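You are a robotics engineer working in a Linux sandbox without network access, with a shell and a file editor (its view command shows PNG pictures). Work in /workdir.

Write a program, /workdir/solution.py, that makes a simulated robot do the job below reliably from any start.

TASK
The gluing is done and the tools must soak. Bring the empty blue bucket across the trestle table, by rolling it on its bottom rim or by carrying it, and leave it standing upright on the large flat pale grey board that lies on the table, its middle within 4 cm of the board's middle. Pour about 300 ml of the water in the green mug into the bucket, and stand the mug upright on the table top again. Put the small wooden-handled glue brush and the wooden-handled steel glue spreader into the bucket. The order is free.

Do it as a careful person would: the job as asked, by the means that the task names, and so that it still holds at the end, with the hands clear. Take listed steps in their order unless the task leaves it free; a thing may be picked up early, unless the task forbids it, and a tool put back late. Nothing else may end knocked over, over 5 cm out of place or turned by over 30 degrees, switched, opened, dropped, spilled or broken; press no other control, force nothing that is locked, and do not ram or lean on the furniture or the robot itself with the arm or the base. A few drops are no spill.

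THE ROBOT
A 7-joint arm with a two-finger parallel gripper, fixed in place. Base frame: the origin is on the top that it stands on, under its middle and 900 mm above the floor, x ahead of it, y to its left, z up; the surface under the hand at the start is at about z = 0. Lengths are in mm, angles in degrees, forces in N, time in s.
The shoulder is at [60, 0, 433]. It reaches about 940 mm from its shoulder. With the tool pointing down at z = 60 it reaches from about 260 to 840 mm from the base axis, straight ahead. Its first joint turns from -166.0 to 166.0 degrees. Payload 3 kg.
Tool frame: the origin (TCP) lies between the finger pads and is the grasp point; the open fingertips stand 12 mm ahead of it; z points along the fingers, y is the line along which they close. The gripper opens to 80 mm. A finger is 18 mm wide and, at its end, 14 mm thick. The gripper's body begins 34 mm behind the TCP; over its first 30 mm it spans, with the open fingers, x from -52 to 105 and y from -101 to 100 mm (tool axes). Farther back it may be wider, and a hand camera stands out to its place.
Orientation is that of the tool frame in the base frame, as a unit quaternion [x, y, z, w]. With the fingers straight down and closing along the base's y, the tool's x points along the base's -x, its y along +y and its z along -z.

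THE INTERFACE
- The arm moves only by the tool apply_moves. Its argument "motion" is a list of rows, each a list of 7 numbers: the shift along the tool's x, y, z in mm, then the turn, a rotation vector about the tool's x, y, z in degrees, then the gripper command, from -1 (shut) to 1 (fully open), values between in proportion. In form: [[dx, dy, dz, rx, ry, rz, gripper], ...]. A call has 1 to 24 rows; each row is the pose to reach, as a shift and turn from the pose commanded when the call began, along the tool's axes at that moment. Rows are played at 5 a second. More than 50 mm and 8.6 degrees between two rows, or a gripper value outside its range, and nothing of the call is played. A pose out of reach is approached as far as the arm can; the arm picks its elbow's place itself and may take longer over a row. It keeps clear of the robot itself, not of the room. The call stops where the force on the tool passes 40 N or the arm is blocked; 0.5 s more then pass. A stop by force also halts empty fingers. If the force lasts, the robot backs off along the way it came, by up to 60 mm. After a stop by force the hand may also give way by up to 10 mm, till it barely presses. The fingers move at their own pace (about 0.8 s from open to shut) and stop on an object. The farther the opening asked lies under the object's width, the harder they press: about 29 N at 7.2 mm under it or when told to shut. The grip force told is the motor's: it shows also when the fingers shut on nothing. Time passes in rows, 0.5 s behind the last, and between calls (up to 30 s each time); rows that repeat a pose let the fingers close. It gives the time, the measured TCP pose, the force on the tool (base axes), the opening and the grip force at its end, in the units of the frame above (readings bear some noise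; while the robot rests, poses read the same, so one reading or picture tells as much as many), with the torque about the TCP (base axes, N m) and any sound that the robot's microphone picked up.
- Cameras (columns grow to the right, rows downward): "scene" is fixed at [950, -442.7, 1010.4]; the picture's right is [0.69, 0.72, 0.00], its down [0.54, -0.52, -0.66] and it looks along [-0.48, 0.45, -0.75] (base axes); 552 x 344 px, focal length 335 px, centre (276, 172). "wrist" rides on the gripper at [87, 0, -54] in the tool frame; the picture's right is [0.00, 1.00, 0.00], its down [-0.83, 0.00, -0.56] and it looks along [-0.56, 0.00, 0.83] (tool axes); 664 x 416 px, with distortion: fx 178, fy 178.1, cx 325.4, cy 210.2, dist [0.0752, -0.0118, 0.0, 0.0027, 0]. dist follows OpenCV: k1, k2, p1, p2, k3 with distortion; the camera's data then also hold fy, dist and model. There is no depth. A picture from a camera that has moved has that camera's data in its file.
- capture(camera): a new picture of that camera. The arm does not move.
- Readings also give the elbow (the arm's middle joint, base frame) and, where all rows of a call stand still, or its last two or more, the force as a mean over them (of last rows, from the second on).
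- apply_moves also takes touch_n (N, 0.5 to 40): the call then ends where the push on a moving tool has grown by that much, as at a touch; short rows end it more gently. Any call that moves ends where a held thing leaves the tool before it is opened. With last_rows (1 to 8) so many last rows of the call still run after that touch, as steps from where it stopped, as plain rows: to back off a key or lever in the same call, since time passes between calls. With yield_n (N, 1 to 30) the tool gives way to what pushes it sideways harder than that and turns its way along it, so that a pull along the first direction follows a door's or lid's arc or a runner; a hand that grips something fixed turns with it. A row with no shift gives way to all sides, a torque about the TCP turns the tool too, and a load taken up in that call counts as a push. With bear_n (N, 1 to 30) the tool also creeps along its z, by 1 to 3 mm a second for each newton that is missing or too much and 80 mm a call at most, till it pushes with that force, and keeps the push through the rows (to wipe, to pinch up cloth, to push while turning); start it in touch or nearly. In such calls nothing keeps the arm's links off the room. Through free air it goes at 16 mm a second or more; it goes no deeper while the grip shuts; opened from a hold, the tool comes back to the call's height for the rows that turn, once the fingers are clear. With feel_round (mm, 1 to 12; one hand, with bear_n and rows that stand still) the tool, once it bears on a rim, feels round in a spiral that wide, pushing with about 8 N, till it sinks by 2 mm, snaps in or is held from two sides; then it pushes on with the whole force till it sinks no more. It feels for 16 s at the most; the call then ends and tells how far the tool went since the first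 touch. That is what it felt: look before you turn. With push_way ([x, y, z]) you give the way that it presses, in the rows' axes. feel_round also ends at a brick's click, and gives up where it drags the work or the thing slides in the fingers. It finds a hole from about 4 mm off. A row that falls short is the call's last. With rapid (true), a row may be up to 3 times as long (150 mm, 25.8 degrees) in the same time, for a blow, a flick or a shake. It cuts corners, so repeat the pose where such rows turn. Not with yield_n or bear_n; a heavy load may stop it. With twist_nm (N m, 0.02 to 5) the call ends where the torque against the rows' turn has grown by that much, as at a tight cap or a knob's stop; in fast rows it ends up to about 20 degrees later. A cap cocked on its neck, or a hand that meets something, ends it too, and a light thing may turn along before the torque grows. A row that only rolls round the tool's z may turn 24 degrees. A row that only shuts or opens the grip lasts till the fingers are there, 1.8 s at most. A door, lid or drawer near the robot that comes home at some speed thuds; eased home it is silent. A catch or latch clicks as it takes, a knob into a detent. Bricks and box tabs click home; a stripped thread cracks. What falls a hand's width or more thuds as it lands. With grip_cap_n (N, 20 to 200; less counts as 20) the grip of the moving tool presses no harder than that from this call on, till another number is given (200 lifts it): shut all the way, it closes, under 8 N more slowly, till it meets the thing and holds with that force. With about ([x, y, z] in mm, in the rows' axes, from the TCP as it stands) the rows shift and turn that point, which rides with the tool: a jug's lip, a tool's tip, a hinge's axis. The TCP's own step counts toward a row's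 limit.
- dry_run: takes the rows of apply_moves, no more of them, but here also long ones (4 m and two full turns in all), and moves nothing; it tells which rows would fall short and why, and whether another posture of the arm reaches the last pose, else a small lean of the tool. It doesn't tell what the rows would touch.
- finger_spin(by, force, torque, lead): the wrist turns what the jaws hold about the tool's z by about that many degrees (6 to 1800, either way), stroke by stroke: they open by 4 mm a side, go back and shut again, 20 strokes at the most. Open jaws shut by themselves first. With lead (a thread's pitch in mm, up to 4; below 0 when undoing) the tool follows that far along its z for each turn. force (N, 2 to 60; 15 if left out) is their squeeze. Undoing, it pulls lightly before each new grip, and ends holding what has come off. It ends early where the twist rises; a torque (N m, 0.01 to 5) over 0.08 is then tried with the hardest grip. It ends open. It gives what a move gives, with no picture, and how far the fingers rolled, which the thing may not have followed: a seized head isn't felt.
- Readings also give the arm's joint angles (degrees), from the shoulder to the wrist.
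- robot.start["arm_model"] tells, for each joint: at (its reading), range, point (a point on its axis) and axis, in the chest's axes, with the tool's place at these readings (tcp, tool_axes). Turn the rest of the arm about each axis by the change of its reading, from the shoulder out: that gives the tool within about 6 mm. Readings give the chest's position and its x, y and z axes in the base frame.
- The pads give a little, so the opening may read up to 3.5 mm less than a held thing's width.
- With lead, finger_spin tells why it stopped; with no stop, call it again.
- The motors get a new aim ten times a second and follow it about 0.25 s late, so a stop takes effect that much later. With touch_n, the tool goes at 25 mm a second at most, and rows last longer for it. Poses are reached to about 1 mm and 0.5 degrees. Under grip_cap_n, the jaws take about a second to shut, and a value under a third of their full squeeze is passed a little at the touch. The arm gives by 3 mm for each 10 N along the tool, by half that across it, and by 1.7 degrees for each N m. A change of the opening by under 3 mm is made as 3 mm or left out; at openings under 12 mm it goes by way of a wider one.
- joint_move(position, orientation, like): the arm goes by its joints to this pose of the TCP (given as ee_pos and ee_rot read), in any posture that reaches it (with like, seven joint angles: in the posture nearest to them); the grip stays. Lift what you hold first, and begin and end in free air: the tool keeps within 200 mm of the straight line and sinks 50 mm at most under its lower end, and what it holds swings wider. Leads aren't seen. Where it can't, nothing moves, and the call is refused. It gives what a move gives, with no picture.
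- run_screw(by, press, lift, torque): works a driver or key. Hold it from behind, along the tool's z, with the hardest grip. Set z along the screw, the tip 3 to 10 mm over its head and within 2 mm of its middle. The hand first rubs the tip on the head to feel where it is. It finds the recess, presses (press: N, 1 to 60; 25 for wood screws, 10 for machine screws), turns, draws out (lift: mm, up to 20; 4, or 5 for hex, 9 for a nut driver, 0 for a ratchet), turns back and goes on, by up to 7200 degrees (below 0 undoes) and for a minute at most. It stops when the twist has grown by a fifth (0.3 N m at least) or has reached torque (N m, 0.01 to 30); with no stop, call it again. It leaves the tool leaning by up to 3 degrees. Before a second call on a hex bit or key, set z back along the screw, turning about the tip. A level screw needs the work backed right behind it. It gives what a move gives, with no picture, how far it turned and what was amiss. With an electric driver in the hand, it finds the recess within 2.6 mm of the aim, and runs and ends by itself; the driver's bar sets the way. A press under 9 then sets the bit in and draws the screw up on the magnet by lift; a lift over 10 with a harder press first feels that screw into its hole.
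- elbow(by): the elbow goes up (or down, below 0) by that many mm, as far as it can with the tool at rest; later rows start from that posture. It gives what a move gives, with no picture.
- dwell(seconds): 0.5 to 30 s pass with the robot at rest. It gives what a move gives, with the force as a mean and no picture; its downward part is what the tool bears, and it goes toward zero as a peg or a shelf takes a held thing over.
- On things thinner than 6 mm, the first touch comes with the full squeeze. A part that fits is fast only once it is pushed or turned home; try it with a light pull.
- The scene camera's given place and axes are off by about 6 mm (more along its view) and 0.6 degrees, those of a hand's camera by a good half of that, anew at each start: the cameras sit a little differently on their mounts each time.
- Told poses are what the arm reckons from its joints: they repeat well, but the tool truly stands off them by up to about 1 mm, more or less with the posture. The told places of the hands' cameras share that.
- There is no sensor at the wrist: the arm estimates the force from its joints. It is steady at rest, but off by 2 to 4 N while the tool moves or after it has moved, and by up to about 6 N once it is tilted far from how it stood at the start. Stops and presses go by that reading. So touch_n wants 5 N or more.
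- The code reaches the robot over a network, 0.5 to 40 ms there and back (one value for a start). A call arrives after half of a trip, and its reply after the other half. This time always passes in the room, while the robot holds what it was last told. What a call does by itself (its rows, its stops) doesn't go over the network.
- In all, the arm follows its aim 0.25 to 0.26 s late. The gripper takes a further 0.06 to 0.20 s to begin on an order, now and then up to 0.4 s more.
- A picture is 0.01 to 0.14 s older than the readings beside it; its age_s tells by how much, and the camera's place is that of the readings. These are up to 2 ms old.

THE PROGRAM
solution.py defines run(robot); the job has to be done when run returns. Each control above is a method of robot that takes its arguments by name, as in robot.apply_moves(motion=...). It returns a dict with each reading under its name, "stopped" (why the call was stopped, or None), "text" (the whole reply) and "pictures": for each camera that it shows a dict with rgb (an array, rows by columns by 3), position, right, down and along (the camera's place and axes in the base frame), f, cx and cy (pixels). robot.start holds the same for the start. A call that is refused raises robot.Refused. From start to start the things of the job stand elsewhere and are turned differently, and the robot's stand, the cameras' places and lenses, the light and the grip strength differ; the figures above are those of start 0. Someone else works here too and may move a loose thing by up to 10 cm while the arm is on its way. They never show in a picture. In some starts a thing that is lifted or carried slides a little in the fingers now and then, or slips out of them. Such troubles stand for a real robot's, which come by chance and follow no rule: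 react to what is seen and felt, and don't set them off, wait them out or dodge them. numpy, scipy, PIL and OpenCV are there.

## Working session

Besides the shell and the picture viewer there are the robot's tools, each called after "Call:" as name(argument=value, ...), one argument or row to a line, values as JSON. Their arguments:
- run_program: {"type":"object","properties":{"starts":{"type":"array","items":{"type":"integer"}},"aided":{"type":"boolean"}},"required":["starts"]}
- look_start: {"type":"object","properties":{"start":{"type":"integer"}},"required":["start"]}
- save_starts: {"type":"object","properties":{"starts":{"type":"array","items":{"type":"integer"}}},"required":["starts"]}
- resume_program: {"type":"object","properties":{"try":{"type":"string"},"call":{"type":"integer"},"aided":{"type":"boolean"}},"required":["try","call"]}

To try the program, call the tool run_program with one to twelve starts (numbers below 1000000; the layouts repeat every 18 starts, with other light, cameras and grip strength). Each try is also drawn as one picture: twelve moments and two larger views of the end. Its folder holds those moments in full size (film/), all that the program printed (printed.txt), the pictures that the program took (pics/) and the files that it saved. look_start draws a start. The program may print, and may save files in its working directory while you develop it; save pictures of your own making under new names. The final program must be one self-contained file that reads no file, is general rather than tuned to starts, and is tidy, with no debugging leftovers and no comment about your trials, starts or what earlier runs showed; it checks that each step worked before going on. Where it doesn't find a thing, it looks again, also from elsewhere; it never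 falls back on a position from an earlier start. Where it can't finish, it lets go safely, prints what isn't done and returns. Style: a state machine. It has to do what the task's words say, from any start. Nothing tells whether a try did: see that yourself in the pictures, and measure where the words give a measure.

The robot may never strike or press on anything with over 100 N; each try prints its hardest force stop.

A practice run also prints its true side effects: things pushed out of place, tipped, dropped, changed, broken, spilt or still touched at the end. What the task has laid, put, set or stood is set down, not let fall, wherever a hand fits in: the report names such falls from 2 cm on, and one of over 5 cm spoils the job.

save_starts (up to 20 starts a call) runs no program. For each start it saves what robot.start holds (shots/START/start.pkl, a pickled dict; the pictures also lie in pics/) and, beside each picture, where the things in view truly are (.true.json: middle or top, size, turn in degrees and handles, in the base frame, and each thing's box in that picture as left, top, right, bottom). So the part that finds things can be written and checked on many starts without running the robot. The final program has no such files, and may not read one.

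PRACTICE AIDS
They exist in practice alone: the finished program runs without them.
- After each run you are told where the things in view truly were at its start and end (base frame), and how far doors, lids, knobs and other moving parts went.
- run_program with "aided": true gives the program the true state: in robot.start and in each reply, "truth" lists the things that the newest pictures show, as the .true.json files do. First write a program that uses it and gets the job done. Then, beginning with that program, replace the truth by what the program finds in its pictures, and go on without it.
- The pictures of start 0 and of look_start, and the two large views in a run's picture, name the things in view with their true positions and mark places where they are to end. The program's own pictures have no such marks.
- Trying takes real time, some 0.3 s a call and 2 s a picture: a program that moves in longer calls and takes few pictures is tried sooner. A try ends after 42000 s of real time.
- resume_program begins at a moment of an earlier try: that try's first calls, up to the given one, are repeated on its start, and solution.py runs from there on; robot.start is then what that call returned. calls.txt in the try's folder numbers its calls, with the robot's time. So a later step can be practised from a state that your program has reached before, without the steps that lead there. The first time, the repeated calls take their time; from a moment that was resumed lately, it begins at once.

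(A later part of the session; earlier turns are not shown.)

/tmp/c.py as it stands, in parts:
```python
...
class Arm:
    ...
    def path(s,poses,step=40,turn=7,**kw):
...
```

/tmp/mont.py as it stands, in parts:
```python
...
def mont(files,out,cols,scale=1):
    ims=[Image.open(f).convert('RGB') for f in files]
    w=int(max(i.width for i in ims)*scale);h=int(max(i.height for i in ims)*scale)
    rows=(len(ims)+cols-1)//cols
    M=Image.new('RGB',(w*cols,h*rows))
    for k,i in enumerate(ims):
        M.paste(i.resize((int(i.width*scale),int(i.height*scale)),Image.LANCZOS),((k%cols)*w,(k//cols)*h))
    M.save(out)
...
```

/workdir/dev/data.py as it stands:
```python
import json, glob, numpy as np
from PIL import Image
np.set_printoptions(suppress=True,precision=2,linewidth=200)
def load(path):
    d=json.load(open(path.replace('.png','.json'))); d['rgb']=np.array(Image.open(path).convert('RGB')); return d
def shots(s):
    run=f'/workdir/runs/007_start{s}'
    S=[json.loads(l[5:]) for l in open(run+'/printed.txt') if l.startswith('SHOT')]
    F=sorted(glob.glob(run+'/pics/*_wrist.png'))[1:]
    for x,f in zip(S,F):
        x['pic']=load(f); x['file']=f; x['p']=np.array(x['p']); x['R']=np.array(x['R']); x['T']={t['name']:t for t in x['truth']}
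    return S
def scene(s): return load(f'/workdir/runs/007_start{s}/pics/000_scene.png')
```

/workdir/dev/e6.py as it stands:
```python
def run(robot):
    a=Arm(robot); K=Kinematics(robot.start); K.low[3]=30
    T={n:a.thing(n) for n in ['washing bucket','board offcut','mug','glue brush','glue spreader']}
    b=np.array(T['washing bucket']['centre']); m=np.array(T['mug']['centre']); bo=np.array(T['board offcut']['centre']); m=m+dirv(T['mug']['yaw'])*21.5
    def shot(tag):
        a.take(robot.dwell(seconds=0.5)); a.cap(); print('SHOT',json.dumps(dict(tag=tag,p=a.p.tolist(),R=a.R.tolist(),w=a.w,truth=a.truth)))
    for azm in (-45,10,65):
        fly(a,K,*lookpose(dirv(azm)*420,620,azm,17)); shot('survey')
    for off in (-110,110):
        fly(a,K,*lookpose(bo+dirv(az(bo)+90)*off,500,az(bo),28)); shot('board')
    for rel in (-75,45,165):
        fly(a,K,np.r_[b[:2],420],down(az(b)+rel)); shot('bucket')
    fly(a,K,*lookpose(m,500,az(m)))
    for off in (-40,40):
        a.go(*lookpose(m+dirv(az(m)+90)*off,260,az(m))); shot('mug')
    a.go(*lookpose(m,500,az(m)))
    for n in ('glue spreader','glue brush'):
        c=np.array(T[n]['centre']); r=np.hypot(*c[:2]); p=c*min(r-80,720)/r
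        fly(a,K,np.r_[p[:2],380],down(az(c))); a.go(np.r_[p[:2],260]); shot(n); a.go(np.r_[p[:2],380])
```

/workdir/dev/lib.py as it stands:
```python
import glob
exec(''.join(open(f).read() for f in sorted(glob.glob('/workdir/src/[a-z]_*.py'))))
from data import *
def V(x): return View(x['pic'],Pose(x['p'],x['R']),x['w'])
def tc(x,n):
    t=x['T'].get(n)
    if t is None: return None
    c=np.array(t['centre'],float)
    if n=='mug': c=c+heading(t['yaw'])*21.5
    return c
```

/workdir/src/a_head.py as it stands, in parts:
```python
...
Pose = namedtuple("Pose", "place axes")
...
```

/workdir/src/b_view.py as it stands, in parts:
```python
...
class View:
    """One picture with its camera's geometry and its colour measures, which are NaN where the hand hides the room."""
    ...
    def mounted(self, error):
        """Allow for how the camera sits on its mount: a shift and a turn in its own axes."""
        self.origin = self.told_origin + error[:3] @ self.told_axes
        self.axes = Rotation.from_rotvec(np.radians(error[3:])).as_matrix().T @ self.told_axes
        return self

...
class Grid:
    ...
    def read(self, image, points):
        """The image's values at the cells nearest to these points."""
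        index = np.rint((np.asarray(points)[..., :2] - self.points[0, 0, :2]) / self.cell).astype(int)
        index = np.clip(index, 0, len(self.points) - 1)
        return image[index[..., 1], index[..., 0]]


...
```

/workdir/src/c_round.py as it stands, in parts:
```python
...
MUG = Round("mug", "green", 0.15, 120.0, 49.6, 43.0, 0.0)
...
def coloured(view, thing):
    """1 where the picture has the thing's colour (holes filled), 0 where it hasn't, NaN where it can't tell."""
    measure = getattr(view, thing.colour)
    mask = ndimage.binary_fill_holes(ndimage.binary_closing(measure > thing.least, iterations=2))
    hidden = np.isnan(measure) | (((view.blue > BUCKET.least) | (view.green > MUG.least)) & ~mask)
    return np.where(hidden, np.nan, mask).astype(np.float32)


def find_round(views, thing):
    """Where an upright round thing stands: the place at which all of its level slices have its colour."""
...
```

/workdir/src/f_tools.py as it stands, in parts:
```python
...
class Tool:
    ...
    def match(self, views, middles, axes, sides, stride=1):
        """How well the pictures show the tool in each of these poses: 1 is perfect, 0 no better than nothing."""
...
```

View /workdir/runs/008_start0/film.png

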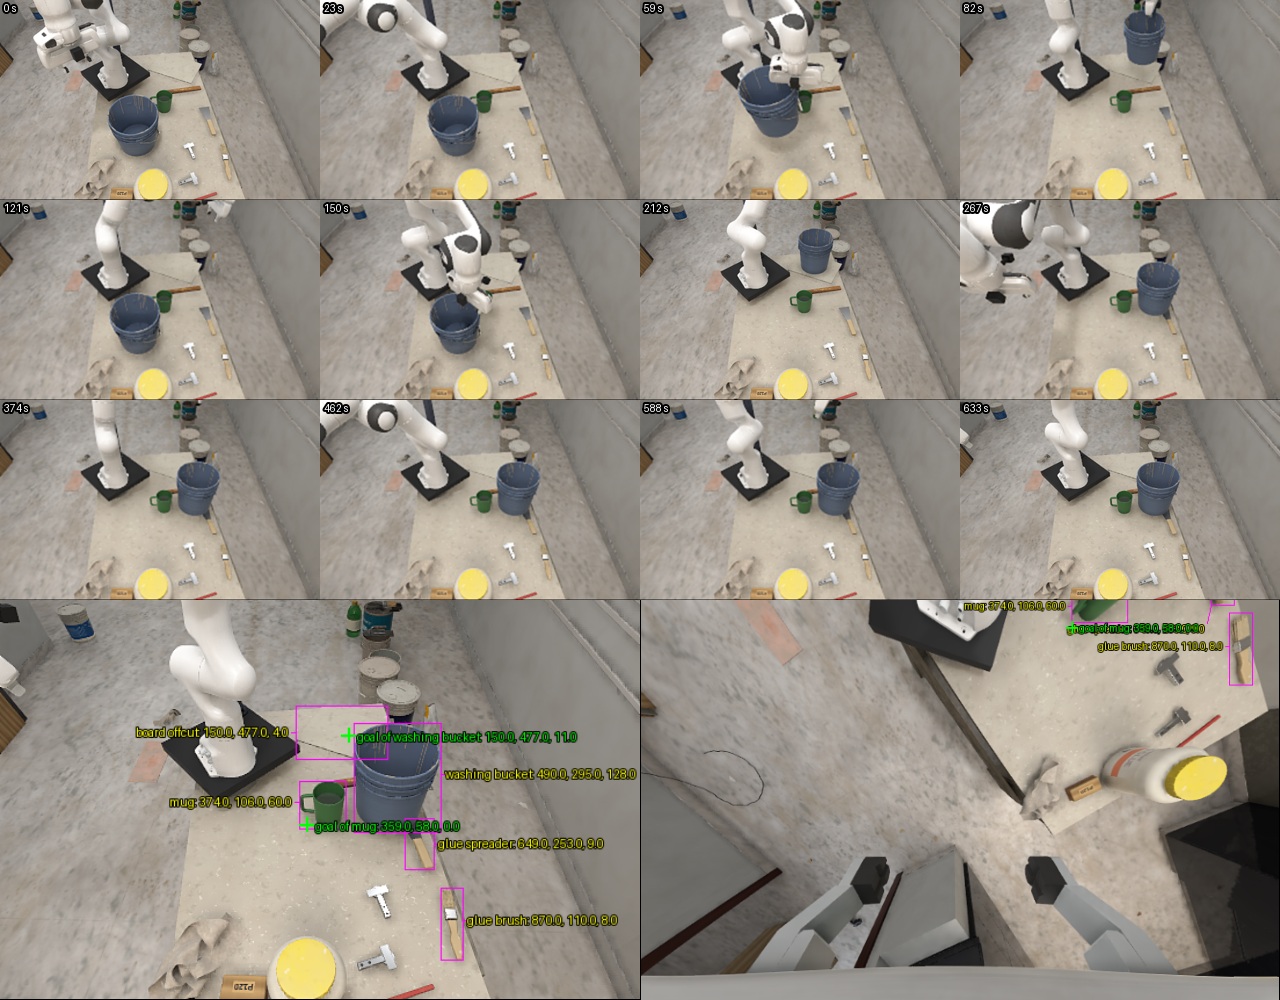

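```bash
cd /workdir; cat > dev/lg.sh <<'EOF'
#!/bin/bash
# lg.sh run from_call to_call
awk -v a=$2 -v b=$3 '{match($0,/c[0-9]+\]/); n=substr($0,RSTART+1,RLENGTH-2)+0; if(n>=a&&n<=b) print}' /workdir/runs/$1/log.txt | grep -v " rank 1 " | sed -E 's/capture \{.camera.: .(\w+).\}/\1/; s/apply_moves/mv/; s/joint_move 0/jm/; s/\{\} //' | cut -c1-${4:-150}
EOF
chmod +x dev/lg.sh; dev/lg.sh 008_start0 42 135 | grep -v -E "wrist pic|  jm " 
```

```text
[  92.9 c42]    mv 24 -> [535.8 -26.8 436.5] w 3.2 F [ 0.4  2.1 -5. ] q [ -4 -12   1 132   0  61  41]  
[  94.0 c43]    mv 3 -> [531.  -67.9 436.2] w 3.2 F [-0.2  1.1 -5.4] q [ -6 -12  -2 132   0  61  40]  
[  96.5 c44]    mv 10 -> [531.8 -68.8 296.9] w 3.2 F [ 0.   0.5 -3.9] q [ -7   0  -2 141   0  39  40]  
[ 101.7 c45]    mv 24 {'touch_n': 12} -> [533.1 -67.5 237.3] w 2.9 F [ 1.8  1.  -1. ] q [ -6   8  -2 140  -3  34  43] stopped in row 23: the force on 
[ 103.7 c46]    mv 3 -> [533.  -67.6 237.8] w 50.3 F [0.9 0.7 0.1] q [ -6   8  -2 140  -3  34  44]  
[ 105.2 c47]    mv 5 -> [531.7 -68.6 307.2] w 50.3 F [ 0.5  1.  -0.9] q [ -6  -1  -2 140  -2  43  42]  
[ 106.3 c48]    mv 3 -> [531.7 -68.6 306.7] w 50.3 F [ 0.5  0.9 -0.9] q [ -6  -1  -2 140  -1  43  42]  
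[ 107.6 c49]    mv 4 -> [531.  -68.8 400.2] w 50.3 F [-0.2  0.7 -1.9] q [ -6  -9  -2 134  -2  57  42]  
[ 107.6 c49] STATE survey
[ 109.1 c50]    mv 3 -> [531.  -68.8 400. ] w 80.1 F [-0.1  0.4 -1.9] q [ -6  -9  -2 134  -2  57  42]  
[ 116.2 c56]   find_round bucket => [ 437.7 -130.8    0. ] (0.2s)
[ 116.2 c56]   find_round mug => None (0.2s)
[ 128.9 c68]   find_round mug => [381. 122.   0.] (0.3s)
[ 128.9 c68]   find_tools  => {glue spreader: ([645.6 255.5   0. ], 325.32), glue brush: ([867.8 113.7   0. ], 314.80)} (3.0s)
[ 128.9 c69]   scene pic 25 {washing bucket: ([ 440. -133.  125.], 146.00), board offcut: ([150. 477.   4.], -69.00), mug: ([370. 109.  60.], 46.00), 
[ 128.9 c69]   find_round jar => [ 742.5 -285.     0. ] (0.2s)
[ 140.6 c73]   find_board  => ([149.7 480.5   8. ], 112) (0.7s)
[ 140.6 c73] STATE inspect_bucket
[ 145.6 c75]   find_round bucket => [ 439.5 -130.2    0. ] (0.1s)
[ 145.6 c75] STATE grip_bucket
[ 145.6 c75]   rank 36 -> 22 3.29 q [-13.  -4.  -1. 128.  -0.  56.  73.] (0.1s)
[ 151.0 c77]    mv 3 -> [ 557.1 -125.8  400. ] w 50.0 F [-0.5  0.9  1.8] q [-17  -4   3 128   0  56  72]  
[ 152.1 c78]    mv 3 -> [ 556.8 -125.5  322.1] w 50.0 F [-0.3  1.   0.7] q [-17   3   3 133   0  45  73]  
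[ 152.1 c79]   stands_at bucket => True (0.0s)
[ 153.2 c80]    mv 2 -> [ 556.4 -124.9  281.7] w 50.0 F [ 0.5 -0.2 -0.1] q [-17   7   2 135   0  38  72]  
[ 155.7 c81]    mv 10 {'touch_n': 8} -> [ 557.7 -125.4  232.3] w 50.0 F [0.7 0.5 0.9] q [-13  13  -1 135   0  32  72]  
[ 157.8 c82]    mv 5 -> [ 557.2 -124.9  232.2] w 12.1 F [-0.7 -0.1  1.1] q [-13  13  -1 135   0  32  73]  
[ 157.8 c82] STATE carry_bucket
[ 162.5 c83]    mv 21 -> [ 557.  -125.3  437.7] w 12.1 F [ 1.1 -0.1 -6.8] q [-12  -6  -2 125   0  61  73]  
[ 162.5 c84]   hang_in_hand bucket => (0.94, -3.60, 9.60, -2.40) (0.1s)
[ 168.0 c85]    mv 24 -> [501.9 313.3 439.4] w 12.1 F [-0.3 -0.5 -5.3] q [ 12  -1  23 119   0  62  77]  
[ 173.4 c86]    mv 24 -> [143.4 596.9 445.1] w 12.1 F [ 0.9 -0.5 -5.6] q [ 40  12  45 105  -9  66  85]  
[ 175.9 c87]    mv 10 -> [145.3 596.7 305.8] w 11.9 F [ 0.6  0.1 -5.7] q [ 43  23  42 114 -20  50  92]  
[ 181.4 c88]    mv 24 {'touch_n': 12} -> [143.2 597.6 241.9] w 11.2 F [ 0.7  0.4 -2.3] q [ 47  30  37 114 -25  46  96] stopped in row 24: the force on
[ 182.9 c89]    mv 3 -> [143.4 597.  241.7] w 50.3 F [-0.2  1.5  0.1] q [ 47  30  37 115 -26  44  96]  
[ 184.4 c90]    mv 5 -> [143.5 596.3 311.6] w 50.3 F [ 1.   0.9 -1.2] q [ 44  22  41 114 -19  51  92]  
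[ 184.4 c90] STATE survey
[ 185.7 c91]    mv 4 -> [144.1 596.3 400.3] w 50.3 F [ 0.3  0.6 -0.8] q [ 42  15  44 109 -12  61  87]  
[ 187.0 c92]    mv 3 -> [144.1 596.3 400.2] w 80.1 F [ 0.3  0.7 -0.8] q [ 42  15  44 109 -12  61  87]  
[ 195.7 c98]   find_round bucket => [128.6 482.5   0. ] (0.1s)
[ 195.7 c98]   find_round mug => None (0.1s)
[ 209.3 c110]   find_round mug => [380.  120.8   0. ] (0.3s)
[ 209.3 c110]   find_tools  => {glue spreader: ([645.1 255.2   0. ], 325.56), glue brush: ([867.1 113.7   0. ], 315.28)} (2.9s)
[ 209.3 c111]   scene pic 40 {washing bucket: ([134. 480. 133.], -132.00), board offcut: ([150. 477.   4.], -69.00), mug: ([370. 109.  60.], 46.00), g
[ 209.3 c111]   find_round jar => [ 742.5 -285.     0. ] (0.2s)
[ 217.5 c115]   find_board  => ([499.2 283.3   8. ], 56) (0.7s)
[ 217.5 c115] STATE inspect_bucket
[ 220.1 c117]   find_round bucket => [132.5 483.9   0. ] (0.1s)
[ 220.1 c117] STATE grip_bucket
[ 220.1 c117]   rank 36 -> 31 114.55 q [ 81.   9.   6. 112.  -1.  59.  64.] (0.1s)
[ 225.2 c119]    mv 3 -> [ 85.3 590.1 400.1] w 50.0 F [1.  0.6 0.6] q [ 79   9   9 112  -2  60  64]  
[ 226.3 c120]    mv 3 -> [ 85.1 589.8 322. ] w 50.0 F [-0.1  0.5  0.5] q [ 79  15   9 116  -3  49  65]  
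[ 226.3 c121]   stands_at bucket => True (0.0s)
[ 227.3 c122]    mv 2 -> [ 84.4 590.4 282.2] w 50.0 F [ 0.8  0.4 -0.4] q [ 79  18   9 118  -4  44  66]  
[ 230.0 c123]    mv 11 {'touch_n': 8} -> [ 85.  590.4 232.1] w 50.0 F [-0.3 -0.4  1.9] q [ 79  24   9 119  -6  38  67]  
[ 232.1 c124]    mv 5 -> [ 85.6 589.9 231.2] w 10.2 F [-0.3  0.   1.2] q [ 79  24   9 118  -6  38  66]  
[ 232.1 c124] STATE carry_bucket
[ 236.8 c125]    mv 21 -> [ 84.5 588.6 437.3] w 12.1 F [ 0.9  0.7 -6.6] q [ 76   7  12 109  -2  64  64]  
[ 236.8 c126]   hang_in_hand bucket => (0.90, 5.28, 6.96, -14.40) (0.1s)
[ 242.3 c127]    mv 24 -> [460.4 462.9 443.8] w 12.1 F [-1.   2.2 -5.6] q [ 57  11  -8 103   2  67  60]  
[ 244.0 c128]    mv 6 -> [540.1 392.7 445.1] w 12.1 F [-0.8  1.7 -4.4] q [ 50  12 -12 101   3  67  58]  
[ 246.5 c129]    mv 10 -> [540.  392.9 305.7] w 12.2 F [-0.5  0.5 -4.1] q [ 51  21 -13 110   6  50  56]  
[ 251.8 c130]    mv 24 {'touch_n': 12} -> [539.9 393.  235.8] w 10.0 F [0.2 1.5 0.2] q [ 51  28 -12 111   8  42  55]  
[ 252.7 c131]    mv 2 {'touch_n': 12} -> [540.2 393.  230.9] w 10.0 F [0.2 2.4 3.8] q [ 50  28 -11 112   8  41  54]  
[ 254.6 c132]    mv 3 -> [540.2 392.5 231.1] w 50.0 F [0.6 0.5 1.6] q [ 50  28 -11 111   8  42  54]  
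[ 256.1 c133]    mv 5 -> [539.6 391.6 300.4] w 50.0 F [ 0.8  0.9 -1.1] q [ 51  21 -12 111   6  48  56]  
[ 256.1 c133] STATE survey
[ 257.4 c134]    mv 4 -> [534.  387.5 398.9] w 50.0 F [ 0.5  0.4 -0.7] q [ 51  13 -12 107   3  60  58]  
[ 258.9 c135]    mv 3 -> [534.  387.7 399.2] w 80.1 F [ 0.5  0.6 -1.1] q [ 51  13 -12 107   3  60  58]  
```

```bash
cd /workdir; ls runs/008_start0/pics | head -8; cat /tmp/mont.py; python3 /tmp/mont.py /tmp/m.png 2 1 runs/008_start0/pics/00{1,2,3}_wrist.png runs/008_start0/pics/015_wrist.png
```

```text
000_scene.json
000_scene.png
000_wrist.json
000_wrist.png
003_wrist.json
003_wrist.png
006_wrist.json
006_wrist.png
import sys
from PIL import Image
def mont(files,out,cols,scale=1):
    ims=[Image.open(f).convert('RGB') for f in files]
    w=int(max(i.width for i in ims)*scale);h=int(max(i.height for i in ims)*scale)
    rows=(len(ims)+cols-1)//cols
    M=Image.new('RGB',(w*cols,h*rows))
    for k,i in enumerate(ims):
        M.paste(i.resize((int(i.width*scale),int(i.height*scale)),Image.LANCZOS),((k%cols)*w,(k//cols)*h))
    M.save(out)
if __name__=='__main__':
    mont(sys.argv[4:],sys.argv[1],int(sys.argv[2]),float(sys.argv[3]))Traceback (most recent call last):
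  File "/tmp/mont.py", line 12, in <module>
    mont(sys.argv[4:],sys.argv[1],int(sys.argv[2]),float(sys.argv[3]))
    ~~~~^^^^^^^^^^^^^^^^^^^^^^^^^^^^^^^^^^^^^^^^^^^^^^^^^^^^^^^^^^^^^^
  File "/tmp/mont.py", line 4, in mont
    ims=[Image.open(f).convert('RGB') for f in files]
         ~~~~~~~~~~^^^
    fp = builtins.open(filename, "rb")
FileNotFoundError: [Errno 2] No such file or directory: 'runs/008_start0/pics/001_wrist.png'
```

```bash
cd /workdir; cat >> dev/data.py <<'EOF'
def run_shots(run):
    run=f'/workdir/runs/{run}'
    S=json.load(open(run+'/shots.json')); F=sorted(glob.glob(run+'/pics/*_wrist.png'),key=lambda f:int(f.split('/')[-1].split('_')[0]))[1:]
    out={}
    for x,f in zip(S,F):
        x['file']=f; x['call']=int(f.split('/')[-1].split('_')[0]); x['p']=np.array(x['place']); x['R']=np.array(x['axes']); x['w']=x['width']
        x['T']={t['name']:t for t in x['truth'] or []}; out[x['call']]=x
    return out
EOF
cat >> dev/lib.py <<'EOF'
def RV(x,mount=None):
    v=View(load(x['file']),Pose(x['p'],x['R']),x['w'])
    m=mount if mount is not None else x['mount']
    return v if m is None else v.mounted(np.array(m))
EOF
ls runs/008_start0/pics | wc -l; python3 -c "
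import json; print(len(json.load(open('runs/008_start0/shots.json'))))"; ls runs/008_start0/pics/*png | head -20 | xargs -n1 basename | tr '\n' ' '; python3 /tmp/mont.py /tmp/m.png 2 1 runs/008_start0/pics/00{3,6,9}_wrist.png runs/008_start0/pics/0{12,15,18}_wrist.png; head -20 runs/008_start0/calls.txt | cut -c1-150
```

```text
380
184
000_scene.png 000_wrist.png 003_wrist.png 006_wrist.png 008_wrist.png 011_wrist.png 013_wrist.png 015_wrist.png 018_wrist.png 020_wrist.png 023_wrist.png 024_scene.png 027_wrist.png 029_wrist.png 032_wrist.png 037_wrist.png 044_wrist.png 069_wrist.png 072_wrist.png 074_wrist.png 1 1.1 s apply_moves
2 2.9 s joint_move
3 2.9 s capture
4 6.1 s joint_move
5 6.1 s capture
6 8.9 s joint_move
7 8.9 s capture
8 11.3 s joint_move
9 11.3 s capture
10 13.9 s joint_move
11 13.9 s capture
12 15.7 s joint_move
13 15.7 s capture
14 18.2 s joint_move
15 18.2 s capture
16 20.7 s joint_move
17 20.7 s capture
18 23.2 s joint_move
19 23.2 s capture
20 27.1 s captureTraceback (most recent call last):
  File "/tmp/mont.py", line 12, in <module>
    mont(sys.argv[4:],sys.argv[1],int(sys.argv[2]),float(sys.argv[3]))
    ~~~~^^^^^^^^^^^^^^^^^^^^^^^^^^^^^^^^^^^^^^^^^^^^^^^^^^^^^^^^^^^^^^
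  File "/tmp/mont.py", line 4, in mont
    ims=[Image.open(f).convert('RGB') for f in files]
         ~~~~~~~~~~^^^
    fp = builtins.open(filename, "rb")
FileNotFoundError: [Errno 2] No such file or directory: 'runs/008_start0/pics/009_wrist.png'
```

```bash
cd /workdir; python3 - <<'EOF'
s=open('dev/data.py').read()
s=s.replace("x['call']=int(f.split('/')[-1].split('_')[0]); ","").replace("out[x['call']]=x","out[x['pic']]=x")
open('dev/data.py','w').write(s)
EOF
cat > dev/pics.py <<'EOF'
import sys; sys.path.insert(0,'/tmp')
from data import *
from mont import mont
S=run_shots(sys.argv[1]); mont([S[int(k)]['file'] for k in sys.argv[4:]],'/tmp/m.png',int(sys.argv[2]),float(sys.argv[3]))
EOF
cd dev; python3 pics.py 008_start0 2 1 1 2 3 15; cd ..; grep -B1 hang_in_hand runs/008_start{1,2,17}/log.txt | grep capture | sed -E 's/capture.*pic ([0-9]+).*(mug: \([^)]*\)).*/\1 \2/' | cut -c1-100 | head -50
```

```text
runs/008_start1/log.txt-[  76.2 c46]   17 mug: ([405. 233.  60.], 95.00)
runs/008_start1/log.txt-[ 129.0 c75]   26 mug: ([405. 233.  60.], 95.00)
runs/008_start1/log.txt-[ 198.6 c111]   37 mug: ([409. 231. 168.], 96.00)
runs/008_start1/log.txt-[ 208.8 c114]   38 mug: ([110. 440. 387.], 147.00)
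runs/008_start1/log.txt-[ 275.6 c147]   47 mug: ([415. 227. 168.], 102.00)
runs/008_start1/log.txt-[ 285.8 c150]   48 mug: ([110. 440. 385.], 154.00)
runs/008_start1/log.txt-[ 351.7 c183]   57 mug: ([421. 222. 168.], 105.00)
runs/008_start1/log.txt-[ 362.0 c186]   58 mug: ([110. 444. 386.], 158.00)
runs/008_start1/log.txt-[ 439.1 c231]   73 mug: ([428. 219. 169.], 105.00)
runs/008_start1/log.txt-[ 449.3 c234]   74 mug: ([111. 445. 386.], 158.00)
runs/008_start1/log.txt-[ 515.2 c267]   83 mug: ([432. 216. 169.], 105.00)
runs/008_start1/log.txt-[ 525.5 c270]   84 mug: ([110. 446. 385.], 159.00)
runs/008_start1/log.txt-[ 601.1 c315]   99 mug: ([436. 214. 167.], 106.00)
runs/008_start1/log.txt-[ 611.5 c318]   100 mug: ([108. 427. 385.], 131.00)
runs/008_start2/log.txt-[  59.1 c35]   15 mug: ([493. 269.  60.], 25.00)
runs/008_start2/log.txt-[ 144.4 c84]   32 mug: ([496. 265. 167.], 25.00)
runs/008_start2/log.txt-[ 210.1 c127]   47 mug: ([501. 260. 167.], 27.00)
runs/008_start2/log.txt-[ 276.2 c170]   62 mug: ([507. 258. 166.], 26.00)
runs/008_start2/log.txt-[ 329.9 c201]   71 mug: ([511. 255. 167.], 24.00)
runs/008_start2/log.txt-[ 394.8 c244]   86 mug: ([516. 254. 168.], 19.00)
runs/008_start2/log.txt-[ 449.9 c275]   95 mug: ([514. 257. 167.], 17.00)
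runs/008_start2/log.txt-[ 516.4 c318]   110 mug: ([510. 263. 167.], 15.00)
runs/008_start2/log.txt-[ 580.7 c361]   125 mug: ([513. 260. 168.], 15.00)
runs/008_start2/log.txt-[ 645.3 c404]   140 mug: ([511. 263. 168.], 15.00)
runs/008_start2/log.txt-[ 710.0 c447]   155 mug: ([514. 259. 167.], 15.00)
runs/008_start17/log.txt-[  40.2 c23]   9 mug: ([487. 123.  60.], 21.00)
runs/008_start17/log.txt-[ 106.8 c59]   20 mug: ([484. 128. 168.], 21.00)
runs/008_start17/log.txt-[ 158.9 c90]   29 mug: ([481. 134. 168.], 20.00)
runs/008_start17/log.txt-[ 211.4 c121]   38 mug: ([479. 139. 167.], 19.00)
runs/008_start17/log.txt-[ 262.9 c152]   47 mug: ([474. 145. 167.], 17.00)
runs/008_start17/log.txt-[ 330.8 c195]   62 mug: ([470. 152. 167.], 15.00)
runs/008_start17/log.txt-[ 397.1 c238]   77 mug: ([468. 157. 168.], 15.00)
runs/008_start17/log.txt-[ 465.9 c281]   92 mug: ([471. 156. 168.], 13.00)
runs/008_start17/log.txt-[ 475.1 c284]   93 mug: ([204. 279. 384.], 55.00)
```

View /tmp/m.png

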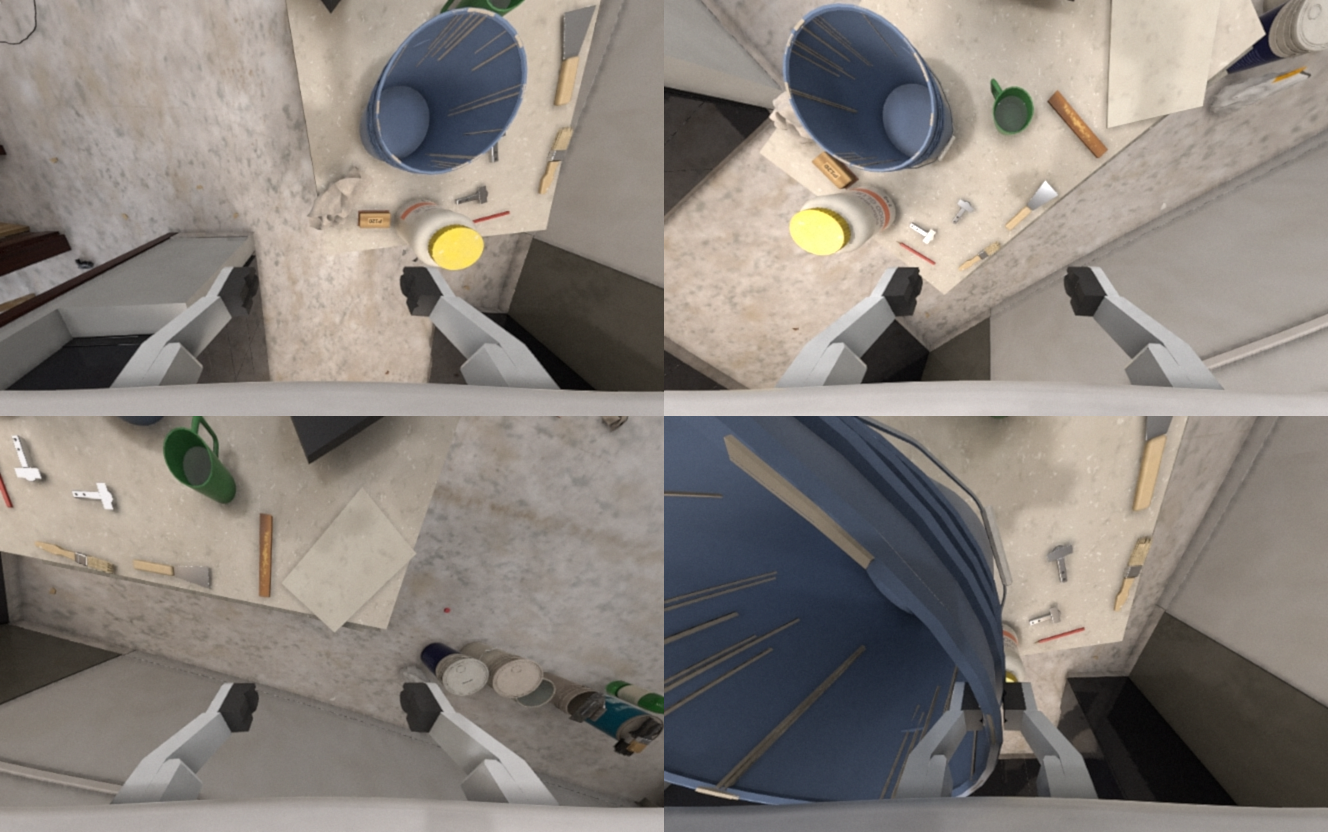

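```bash
cd /workdir/dev; cat > t12.py <<'EOF'
from lib import *
S=run_shots('008_start0')
views=[RV(S[k]) for k in (1,2,3)]
ims=[]
for v,k in zip(views,(1,2,3)):
    m=coloured(v,MUG)
    im=load(S[k]['file'])['rgb'].copy()
    im[m==1]=(0,255,0); im[np.isnan(m)]//=3
    ims.append(im)
    print(find_round([v],MUG))
S2=run_shots('008_start2'); S1=run_shots('008_start1'); S17=run_shots('008_start17')
for x in (S2[32],S1[38],S17[20]):
    v=RV(x); m=coloured(v,MUG); im=load(x['file'])['rgb'].copy(); im2=im.copy(); im2[m==1]=(0,255,0); im2[np.isnan(m)]//=3
    ims.append(im2)
Image.fromarray(np.vstack([np.hstack(ims[i:i+2]) for i in (0,2,4)])).save('/tmp/m.png')
EOF
python3 t12.py
```

```text
None
None
[383.33 123.33   0.  ]
```

View /tmp/m.png

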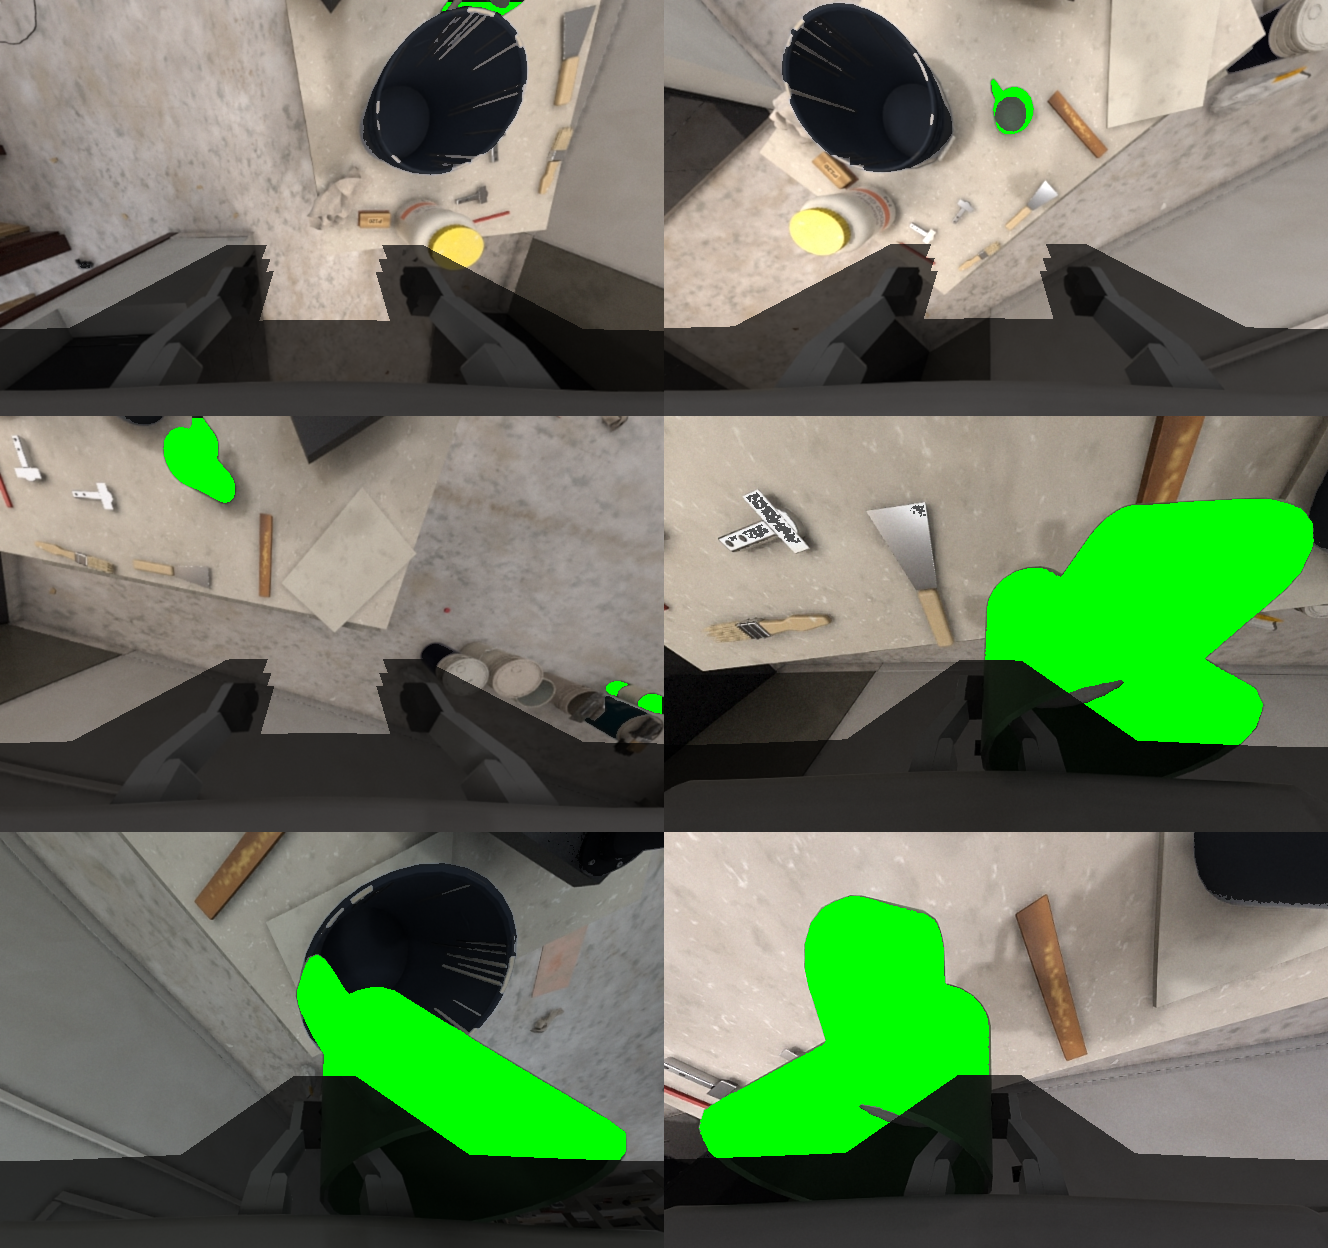

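```bash
cd /workdir; for s in 0 1 2 17; do echo == $s; awk '/STATE grip_bucket/{p=1} /STATE survey/{p=0} p' runs/008_start$s/log.txt | grep -E "touch_n|apply_moves 5 |apply_moves 21|STATE rec" | sed -E 's/apply_moves/mv/; s/q \[[^]]*\]//' | cut -c1-190; done; grep -n -i -B2 -A12 "bucket" dev/e6.py | sed -n 1,90p
```

```text
== 0
[  51.8 c32]    mv 10 {'touch_n': 8} -> [531.5 -67.9 232.8] w 50.0 F [0.7 0.5 1.9]   
[  53.9 c33]    mv 5 {} -> [531.8 -67.9 233. ] w 10.4 F [ 2.2 -0.1  1.4]   
[  58.6 c34]    mv 21 {} -> [530.8 -69.  436.7] w 10.5 F [ 0.6 -0.3 -5.7]   
[  77.0 c39]    mv 24 {'touch_n': 12} -> [ 67.6 571.7 244.9] w 3.1 F [ 1.3  0.3 -0.2]  stopped in row 23: the force on the tool passed its limit at 40 N (the readings are from after the stop
[  77.0 c39] STATE recover
[ 101.7 c45]    mv 24 {'touch_n': 12} -> [533.1 -67.5 237.3] w 2.9 F [ 1.8  1.  -1. ]  stopped in row 23: the force on the tool changed by as much as was asked; the commanded pose now lies o
[ 105.2 c47]    mv 5 {} -> [531.7 -68.6 307.2] w 50.3 F [ 0.5  1.  -0.9]   
[ 155.7 c81]    mv 10 {'touch_n': 8} -> [ 557.7 -125.4  232.3] w 50.0 F [0.7 0.5 0.9]   
[ 157.8 c82]    mv 5 {} -> [ 557.2 -124.9  232.2] w 12.1 F [-0.7 -0.1  1.1]   
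[ 162.5 c83]    mv 21 {} -> [ 557.  -125.3  437.7] w 12.1 F [ 1.1 -0.1 -6.8]   
[ 181.4 c88]    mv 24 {'touch_n': 12} -> [143.2 597.6 241.9] w 11.2 F [ 0.7  0.4 -2.3]  stopped in row 24: the force on the tool changed by as much as was asked; the commanded pose now lies 
[ 184.4 c90]    mv 5 {} -> [143.5 596.3 311.6] w 50.3 F [ 1.   0.9 -1.2]   
[ 230.0 c123]    mv 11 {'touch_n': 8} -> [ 85.  590.4 232.1] w 50.0 F [-0.3 -0.4  1.9]   
[ 232.1 c124]    mv 5 {} -> [ 85.6 589.9 231.2] w 10.2 F [-0.3  0.   1.2]   
[ 236.8 c125]    mv 21 {} -> [ 84.5 588.6 437.3] w 12.1 F [ 0.9  0.7 -6.6]   
[ 251.8 c130]    mv 24 {'touch_n': 12} -> [539.9 393.  235.8] w 10.0 F [0.2 1.5 0.2]   
[ 252.7 c131]    mv 2 {'touch_n': 12} -> [540.2 393.  230.9] w 10.0 F [0.2 2.4 3.8]   
[ 256.1 c133]    mv 5 {} -> [539.6 391.6 300.4] w 50.0 F [ 0.8  0.9 -1.1]   
== 1
[  31.4 c20]    mv 11 {'touch_n': 8} -> [549.9  37.7 262.1] w 50.0 F [-1.3 -0.3  0.5]  stopped in row 7: the force on the tool changed by as much as was asked; the commanded pose now lies on
[  32.4 c21]    mv 7 {'touch_n': 8} -> [550.   37.8 262.1] w 50.0 F [-1.   0.7  1.1]  stopped in row 2: the force on the tool changed by as much as was asked; the commanded pose now lies on 
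[  32.4 c21] STATE recover
[  35.0 c23]    mv 5 {} -> [549.2  37.7 400. ] w 50.0 F [-0.5  0.4  0.9]   
[  69.6 c43]    mv 11 {'touch_n': 8} -> [562.8  18.8 231.5] w 50.0 F [-1.4  0.7  0.6]   
[  71.5 c44]    mv 5 {} -> [563.1  19.  232. ] w 10.5 F [-0.9  0.6  1.9]   
[  76.2 c45]    mv 21 {} -> [563.3  19.  437.5] w 11.6 F [-1.6 -0.1 -6.5]   
[  76.2 c46] STATE recover
[  84.2 c48]    mv 24 {'touch_n': 12} -> [563.2  19.  240.4] w 3.1 F [-1.   2.1 -0.3]  stopped in row 22: the force on the tool changed by as much as was asked; the commanded pose now lies o
[  88.1 c50]    mv 5 {} -> [562.   15.5 309.3] w 50.2 F [-0.8  0.1  0. ]   
[ 122.1 c72]    mv 10 {'touch_n': 8} -> [493.8  19.2 231.9] w 50.0 F [-2.3  1.   0. ]   
[ 124.2 c73]    mv 5 {} -> [493.7  18.9 232. ] w 4.4 F [-1.8  0.  -1.1]   
[ 129.0 c74]    mv 21 {} -> [494.3  17.9 437. ] w 4.8 F [-1.5  1.2 -5.7]   
[ 146.6 c79]    mv 24 {'touch_n': 12} -> [-45.3 376.4 246.6] w 2.9 F [-0.5  0.8 -0.5]  stopped in row 23: the force on the tool changed by as much as was asked; the commanded pose now lies o
[ 150.6 c81]    mv 5 {} -> [-43.6 377.1 315.2] w 49.6 F [-1.4  0.3  0.3]   
== 2
[  52.1 c32]    mv 11 {'touch_n': 8} -> [ 475.2 -176.7  232.1] w 50.1 F [ 0.5 -0.1 -0.1]   
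[  54.4 c33]    mv 5 {} -> [ 475.2 -176.7  232.2] w 10.9 F [ 0.8 -0.4  0. ]   
[  59.1 c34]    mv 21 {} -> [ 474.6 -176.7  437.3] w 11.5 F [ 0.4  0.7 -6.4]   
[  79.1 c40]    mv 24 {'touch_n': 12} -> [141.2 586.1 240.7] w 10.9 F [ 0.4  0.8 -3.5]  stopped in row 24: the force on the tool changed by as much as was asked; the commanded pose now lies 
[  82.2 c42]    mv 5 {} -> [141.9 584.9 309.9] w 50.1 F [ 0.6  0.9 -1.7]   
== 17
[  33.5 c20]    mv 11 {'touch_n': 8} -> [ 503.1 -228.1  231.9] w 50.0 F [ 1.1  0.1 -1.8]   
[  35.5 c21]    mv 5 {} -> [ 502.9 -228.2  231.8] w 10.0 F [ 0.1 -0.8 -2.2]   
[  40.2 c22]    mv 21 {} -> [ 503.2 -228.2  436.5] w 10.5 F [-0.6  1.9 -8.9]   
[  57.5 c27]    mv 24 {'touch_n': 12} -> [243.1 416.6 240.7] w 10.0 F [ 1.8  1.5 -5.1]  stopped in row 24: the force on the tool changed by as much as was asked; the commanded pose now lies 
[  60.8 c29]    mv 5 {} -> [242.7 416.8 309.6] w 50.2 F [ 0.6  0.7 -3.3]   
1-def run(robot):
2-    a=Arm(robot); K=Kinematics(robot.start); K.low[3]=30
3:    T={n:a.thing(n) for n in ['washing bucket','board offcut','mug','glue brush','glue spreader']}
4:    b=np.array(T['washing bucket']['centre']); m=np.array(T['mug']['centre']); bo=np.array(T['board offcut']['centre']); m=m+dirv(T['mug']['yaw'])*21.5
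5-    def shot(tag):
6-        a.take(robot.dwell(seconds=0.5)); a.cap(); print('SHOT',json.dumps(dict(tag=tag,p=a.p.tolist(),R=a.R.tolist(),w=a.w,truth=a.truth)))
7-    for azm in (-45,10,65):
8-        fly(a,K,*lookpose(dirv(azm)*420,620,azm,17)); shot('survey')
9-    for off in (-110,110):
10-        fly(a,K,*lookpose(bo+dirv(az(bo)+90)*off,500,az(bo),28)); shot('board')
11-    for rel in (-75,45,165):
12:        fly(a,K,np.r_[b[:2],420],down(az(b)+rel)); shot('bucket')
13-    fly(a,K,*lookpose(m,500,az(m)))
14-    for off in (-40,40):
15-        a.go(*lookpose(m+dirv(az(m)+90)*off,260,az(m))); shot('mug')
16-    a.go(*lookpose(m,500,az(m)))
17-    for n in ('glue spreader','glue brush'):
18-        c=np.array(T[n]['centre']); r=np.hypot(*c[:2]); p=c*min(r-80,720)/r
19-        fly(a,K,np.r_[p[:2],380],down(az(c))); a.go(np.r_[p[:2],260]); shot(n); a.go(np.r_[p[:2],380])
```

```bash
cd /workdir; dev/lg.sh 008_start1 12 48 130 | grep -v "  jm "; cd dev; python3 - <<'EOF'
from data import *
for r in ('008_start0','008_start1','008_start2','008_start17'):
    S=run_shots(r)
    for k,x in S.items():
        if x['state'] in('carry_bucket',):
            t=x['T']['washing bucket']; print(r,k,x['w'],t['centre'],t['tilt'],t['foot_top_z'],x['p'])
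EOF
```

```text
[  19.6 c12]   wrist pic 6 {washing bucket: ([457. -31. 125.], 136.00), board offcut: ([ 64. 416.   4.], -48.00), mug: ([405. 233.
[  23.2 c14]   wrist pic 7 {washing bucket: ([457. -31. 125.], 136.00), board offcut: ([ 64. 416.   4.], -48.00), mug: ([405. 233.
[  23.2 c14]   find_round bucket => [458.2 -31.1   0. ] (0.1s)
[  23.2 c14]   find_round bucket => [455.8 -26.6   0. ] (0.1s)
[  23.2 c14]   find_round bucket => [453.1 -30.    0. ] (0.1s)
[  23.2 c14]   fit_mount  => [-0.7 -1.   0.8  0.4 -0.2 -0.1] (0.0s)
[  23.2 c14]   find_round bucket => [455.8 -29.7   0. ] (0.1s)
[  23.2 c14]   find_round bucket => [454.5 -30.2   0. ] (0.1s)
[  23.2 c14]   find_round bucket => [456.7 -30.    0. ] (0.1s)
[  23.2 c14] STATE grip_bucket
[  23.2 c14]   rank 36 -> 22 36.09 q [   4.   -8.    0.  132.   -0.   55. -122.] (0.1s)
[  27.3 c16]    mv 3 -> [549.5  37.8 399.7] w 50.0 F [-1.5  0.   0.1] q [   4   -8    1  132    0   55 -122]  
[  28.5 c17]    mv 3 -> [549.7  37.5 322.3] w 50.0 F [-2.1  0.   0.1] q [   4   -1    1  137    0   44 -122]  
[  28.5 c18]   wrist pic 8 {washing bucket: ([457. -31. 125.], 136.00), board offcut: ([ 64. 416.   4.], -48.00), mug: ([405. 233.
[  28.5 c18]   stands_at bucket => True (0.0s)
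[  29.5 c19]    mv 2 -> [550.2  38.3 282.3] w 50.0 F [-1.  -0.2 -0.1] q [   4    4    1  138    0   38 -122]  
[  31.4 c20]    mv 11 {'touch_n': 8} -> [549.9  37.7 262.1] w 50.0 F [-1.3 -0.3  0.5] q [   4    6    1  139    0   35 -122] stopp
[  32.4 c21]    mv 7 {'touch_n': 8} -> [550.   37.8 262.1] w 50.0 F [-1.   0.7  1.1] q [   4    6    1  139    0   35 -122] stoppe
[  32.4 c21] SETBACK grip_bucket something is in the hand's way
[  32.4 c21] STATE recover
[  33.5 c22]    mv 3 -> [550.   37.8 262.2] w 50.0 F [-1.2  0.8  0.6] q [   4    6    1  139    0   35 -122]  
[  35.0 c23]    mv 5 -> [549.2  37.7 400. ] w 50.0 F [-0.5  0.4  0.9] q [   4   -8    1  132    0   56 -122]  
[  35.0 c23] STATE survey
[  36.5 c24]    mv 3 -> [549.3  37.7 399.8] w 80.1 F [-0.7  0.4  1. ] q [   4   -8    1  132    0   56 -122]  
[  40.0 c26]   wrist pic 9 {washing bucket: ([525. -91. 125.], 141.00), board offcut: ([ 64. 416.   4.], -48.00), mug: ([405. 233.
[  42.4 c28]   wrist pic 10 {washing bucket: ([525. -91. 125.], 141.00), board offcut: ([ 64. 416.   4.], -48.00), mug: ([405. 233
[  45.3 c30]   wrist pic 11 {washing bucket: ([525. -91. 125.], 141.00), board offcut: ([ 64. 416.   4.], -48.00), mug: ([405. 233
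[  45.3 c30]   find_round bucket => [521.4 -92.5   0. ] (0.1s)
[  45.3 c30]   find_round mug => [400.  252.5   0. ] (0.2s)
[  45.3 c30]   find_tools  => {glue spreader: ([565.2 287.2   0. ], 133.48)} (2.4s)
[  45.3 c31]   scene pic 12 {washing bucket: ([525. -91. 125.], 141.00), board offcut: ([ 64. 416.   4.], -48.00), mug: ([405. 233
[  45.3 c31]   find_round jar => [ 699. -253.    0.] (0.2s)
[  50.5 c33]   wrist pic 13 {washing bucket: ([525. -91. 125.], 141.00), board offcut: ([ 64. 416.   4.], -48.00), mug: ([405. 233
[  54.0 c35]   wrist pic 14 {washing bucket: ([525. -91. 125.], 141.00), board offcut: ([ 64. 416.   4.], -48.00), mug: ([405. 233
[  54.0 c35]   find_board  => ([ 63.3 420.    8. ], 132) (0.7s)
[  54.0 c35] STATE inspect_bucket
[  58.7 c37]   wrist pic 15 {washing bucket: ([525. -91. 125.], 141.00), board offcut: ([ 64. 416.   4.], -48.00), mug: ([405. 233
[  58.7 c37]   find_round bucket => [522.5 -91.1   0. ] (0.1s)
[  58.7 c37] STATE grip_bucket
[  58.7 c37]   rank 36 -> 24 70.13 q [   2.   -5.   -0.  130.   -0.   56. -158.] (0.1s)
[  64.7 c39]    mv 3 -> [563.1  18.9 399.9] w 50.0 F [-1.  -0.6  0.2] q [   8   -6   -5  130   -1   56 -158]  
[  65.8 c40]    mv 3 -> [564.1  19.1 321.7] w 50.0 F [-1.7  0.5 -0.9] q [   7    1   -5  134    0   44 -158]  
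[  65.8 c41]   wrist pic 16 {washing bucket: ([525. -91. 125.], 141.00), board offcut: ([ 64. 416.   4.], -48.00), mug: ([405. 233
[  65.8 c41]   stands_at bucket => True (0.0s)
[  66.8 c42]    mv 2 -> [563.4  19.  282.3] w 50.0 F [-1.5  0.7  0. ] q [   7    6   -5  136    1   38 -159]  
[  69.6 c43]    mv 11 {'touch_n': 8} -> [562.8  18.8 231.5] w 50.0 F [-1.4  0.7  0.6] q [   2   12    0  137    0   31 -158]  
[  71.5 c44]    mv 5 -> [563.1  19.  232. ] w 10.5 F [-0.9  0.6  1.9] q [   2   12    0  137    0   31 -158]  
[  71.5 c44] STATE carry_bucket
[  76.2 c45]    mv 21 -> [563.3  19.  437.5] w 11.6 F [-1.6 -0.1 -6.5] q [   2   -8    0  127    0   61 -158]  
[  76.2 c46]   wrist pic 17 {washing bucket: ([533. -82. 318.], 142.00), board offcut: ([ 64. 416.   4.], -48.00), mug: ([405. 233
[  76.2 c46]   hang_in_hand bucket => (0.92, 22.32, 5.52, 0.00) (0.1s)
[  76.2 c46] SETBACK carry_bucket the bucket has slid in the fingers
[  76.2 c46] STATE recover
[  79.2 c47]    mv 10 -> [562.7  19.5 296.2] w 4.9 F [-0.9  0.4 -5.2] q [   2    4    0  136    0   40 -158]  
[  84.2 c48]    mv 24 {'touch_n': 12} -> [563.2  19.  240.4] w 3.1 F [-1.   2.1 -0.3] q [   3   11    0  136   -3   33 -155] stopp
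008_start0 15 10.5 [447.0, -137.0, 319.0] 5 [182.0, 457.0] [530.8 -69.  436.7]
008_start0 30 12.1 [446.0, -115.0, 322.0] 5 [184.0, 459.0] [ 557.  -125.3  437.7]
008_start0 45 12.1 [106.0, 512.0, 308.0] 19 [140.0, 475.0] [ 84.5 588.6 437.3]
008_start1 17 11.6 [533.0, -82.0, 318.0] 6 [179.0, 457.0] [563.3  19.  437.5]
008_start1 26 4.8 [545.0, -66.0, 314.0] 9 [164.0, 463.0] [494.3  17.9 437. ]
008_start2 15 11.5 [366.0, -168.0, 321.0] 5 [185.0, 458.0] [ 474.6 -176.7  437.3]
008_start17 9 10.5 [408.0, -176.0, 320.0] 5 [183.0, 458.0] [ 503.2 -228.2  436.5]
```

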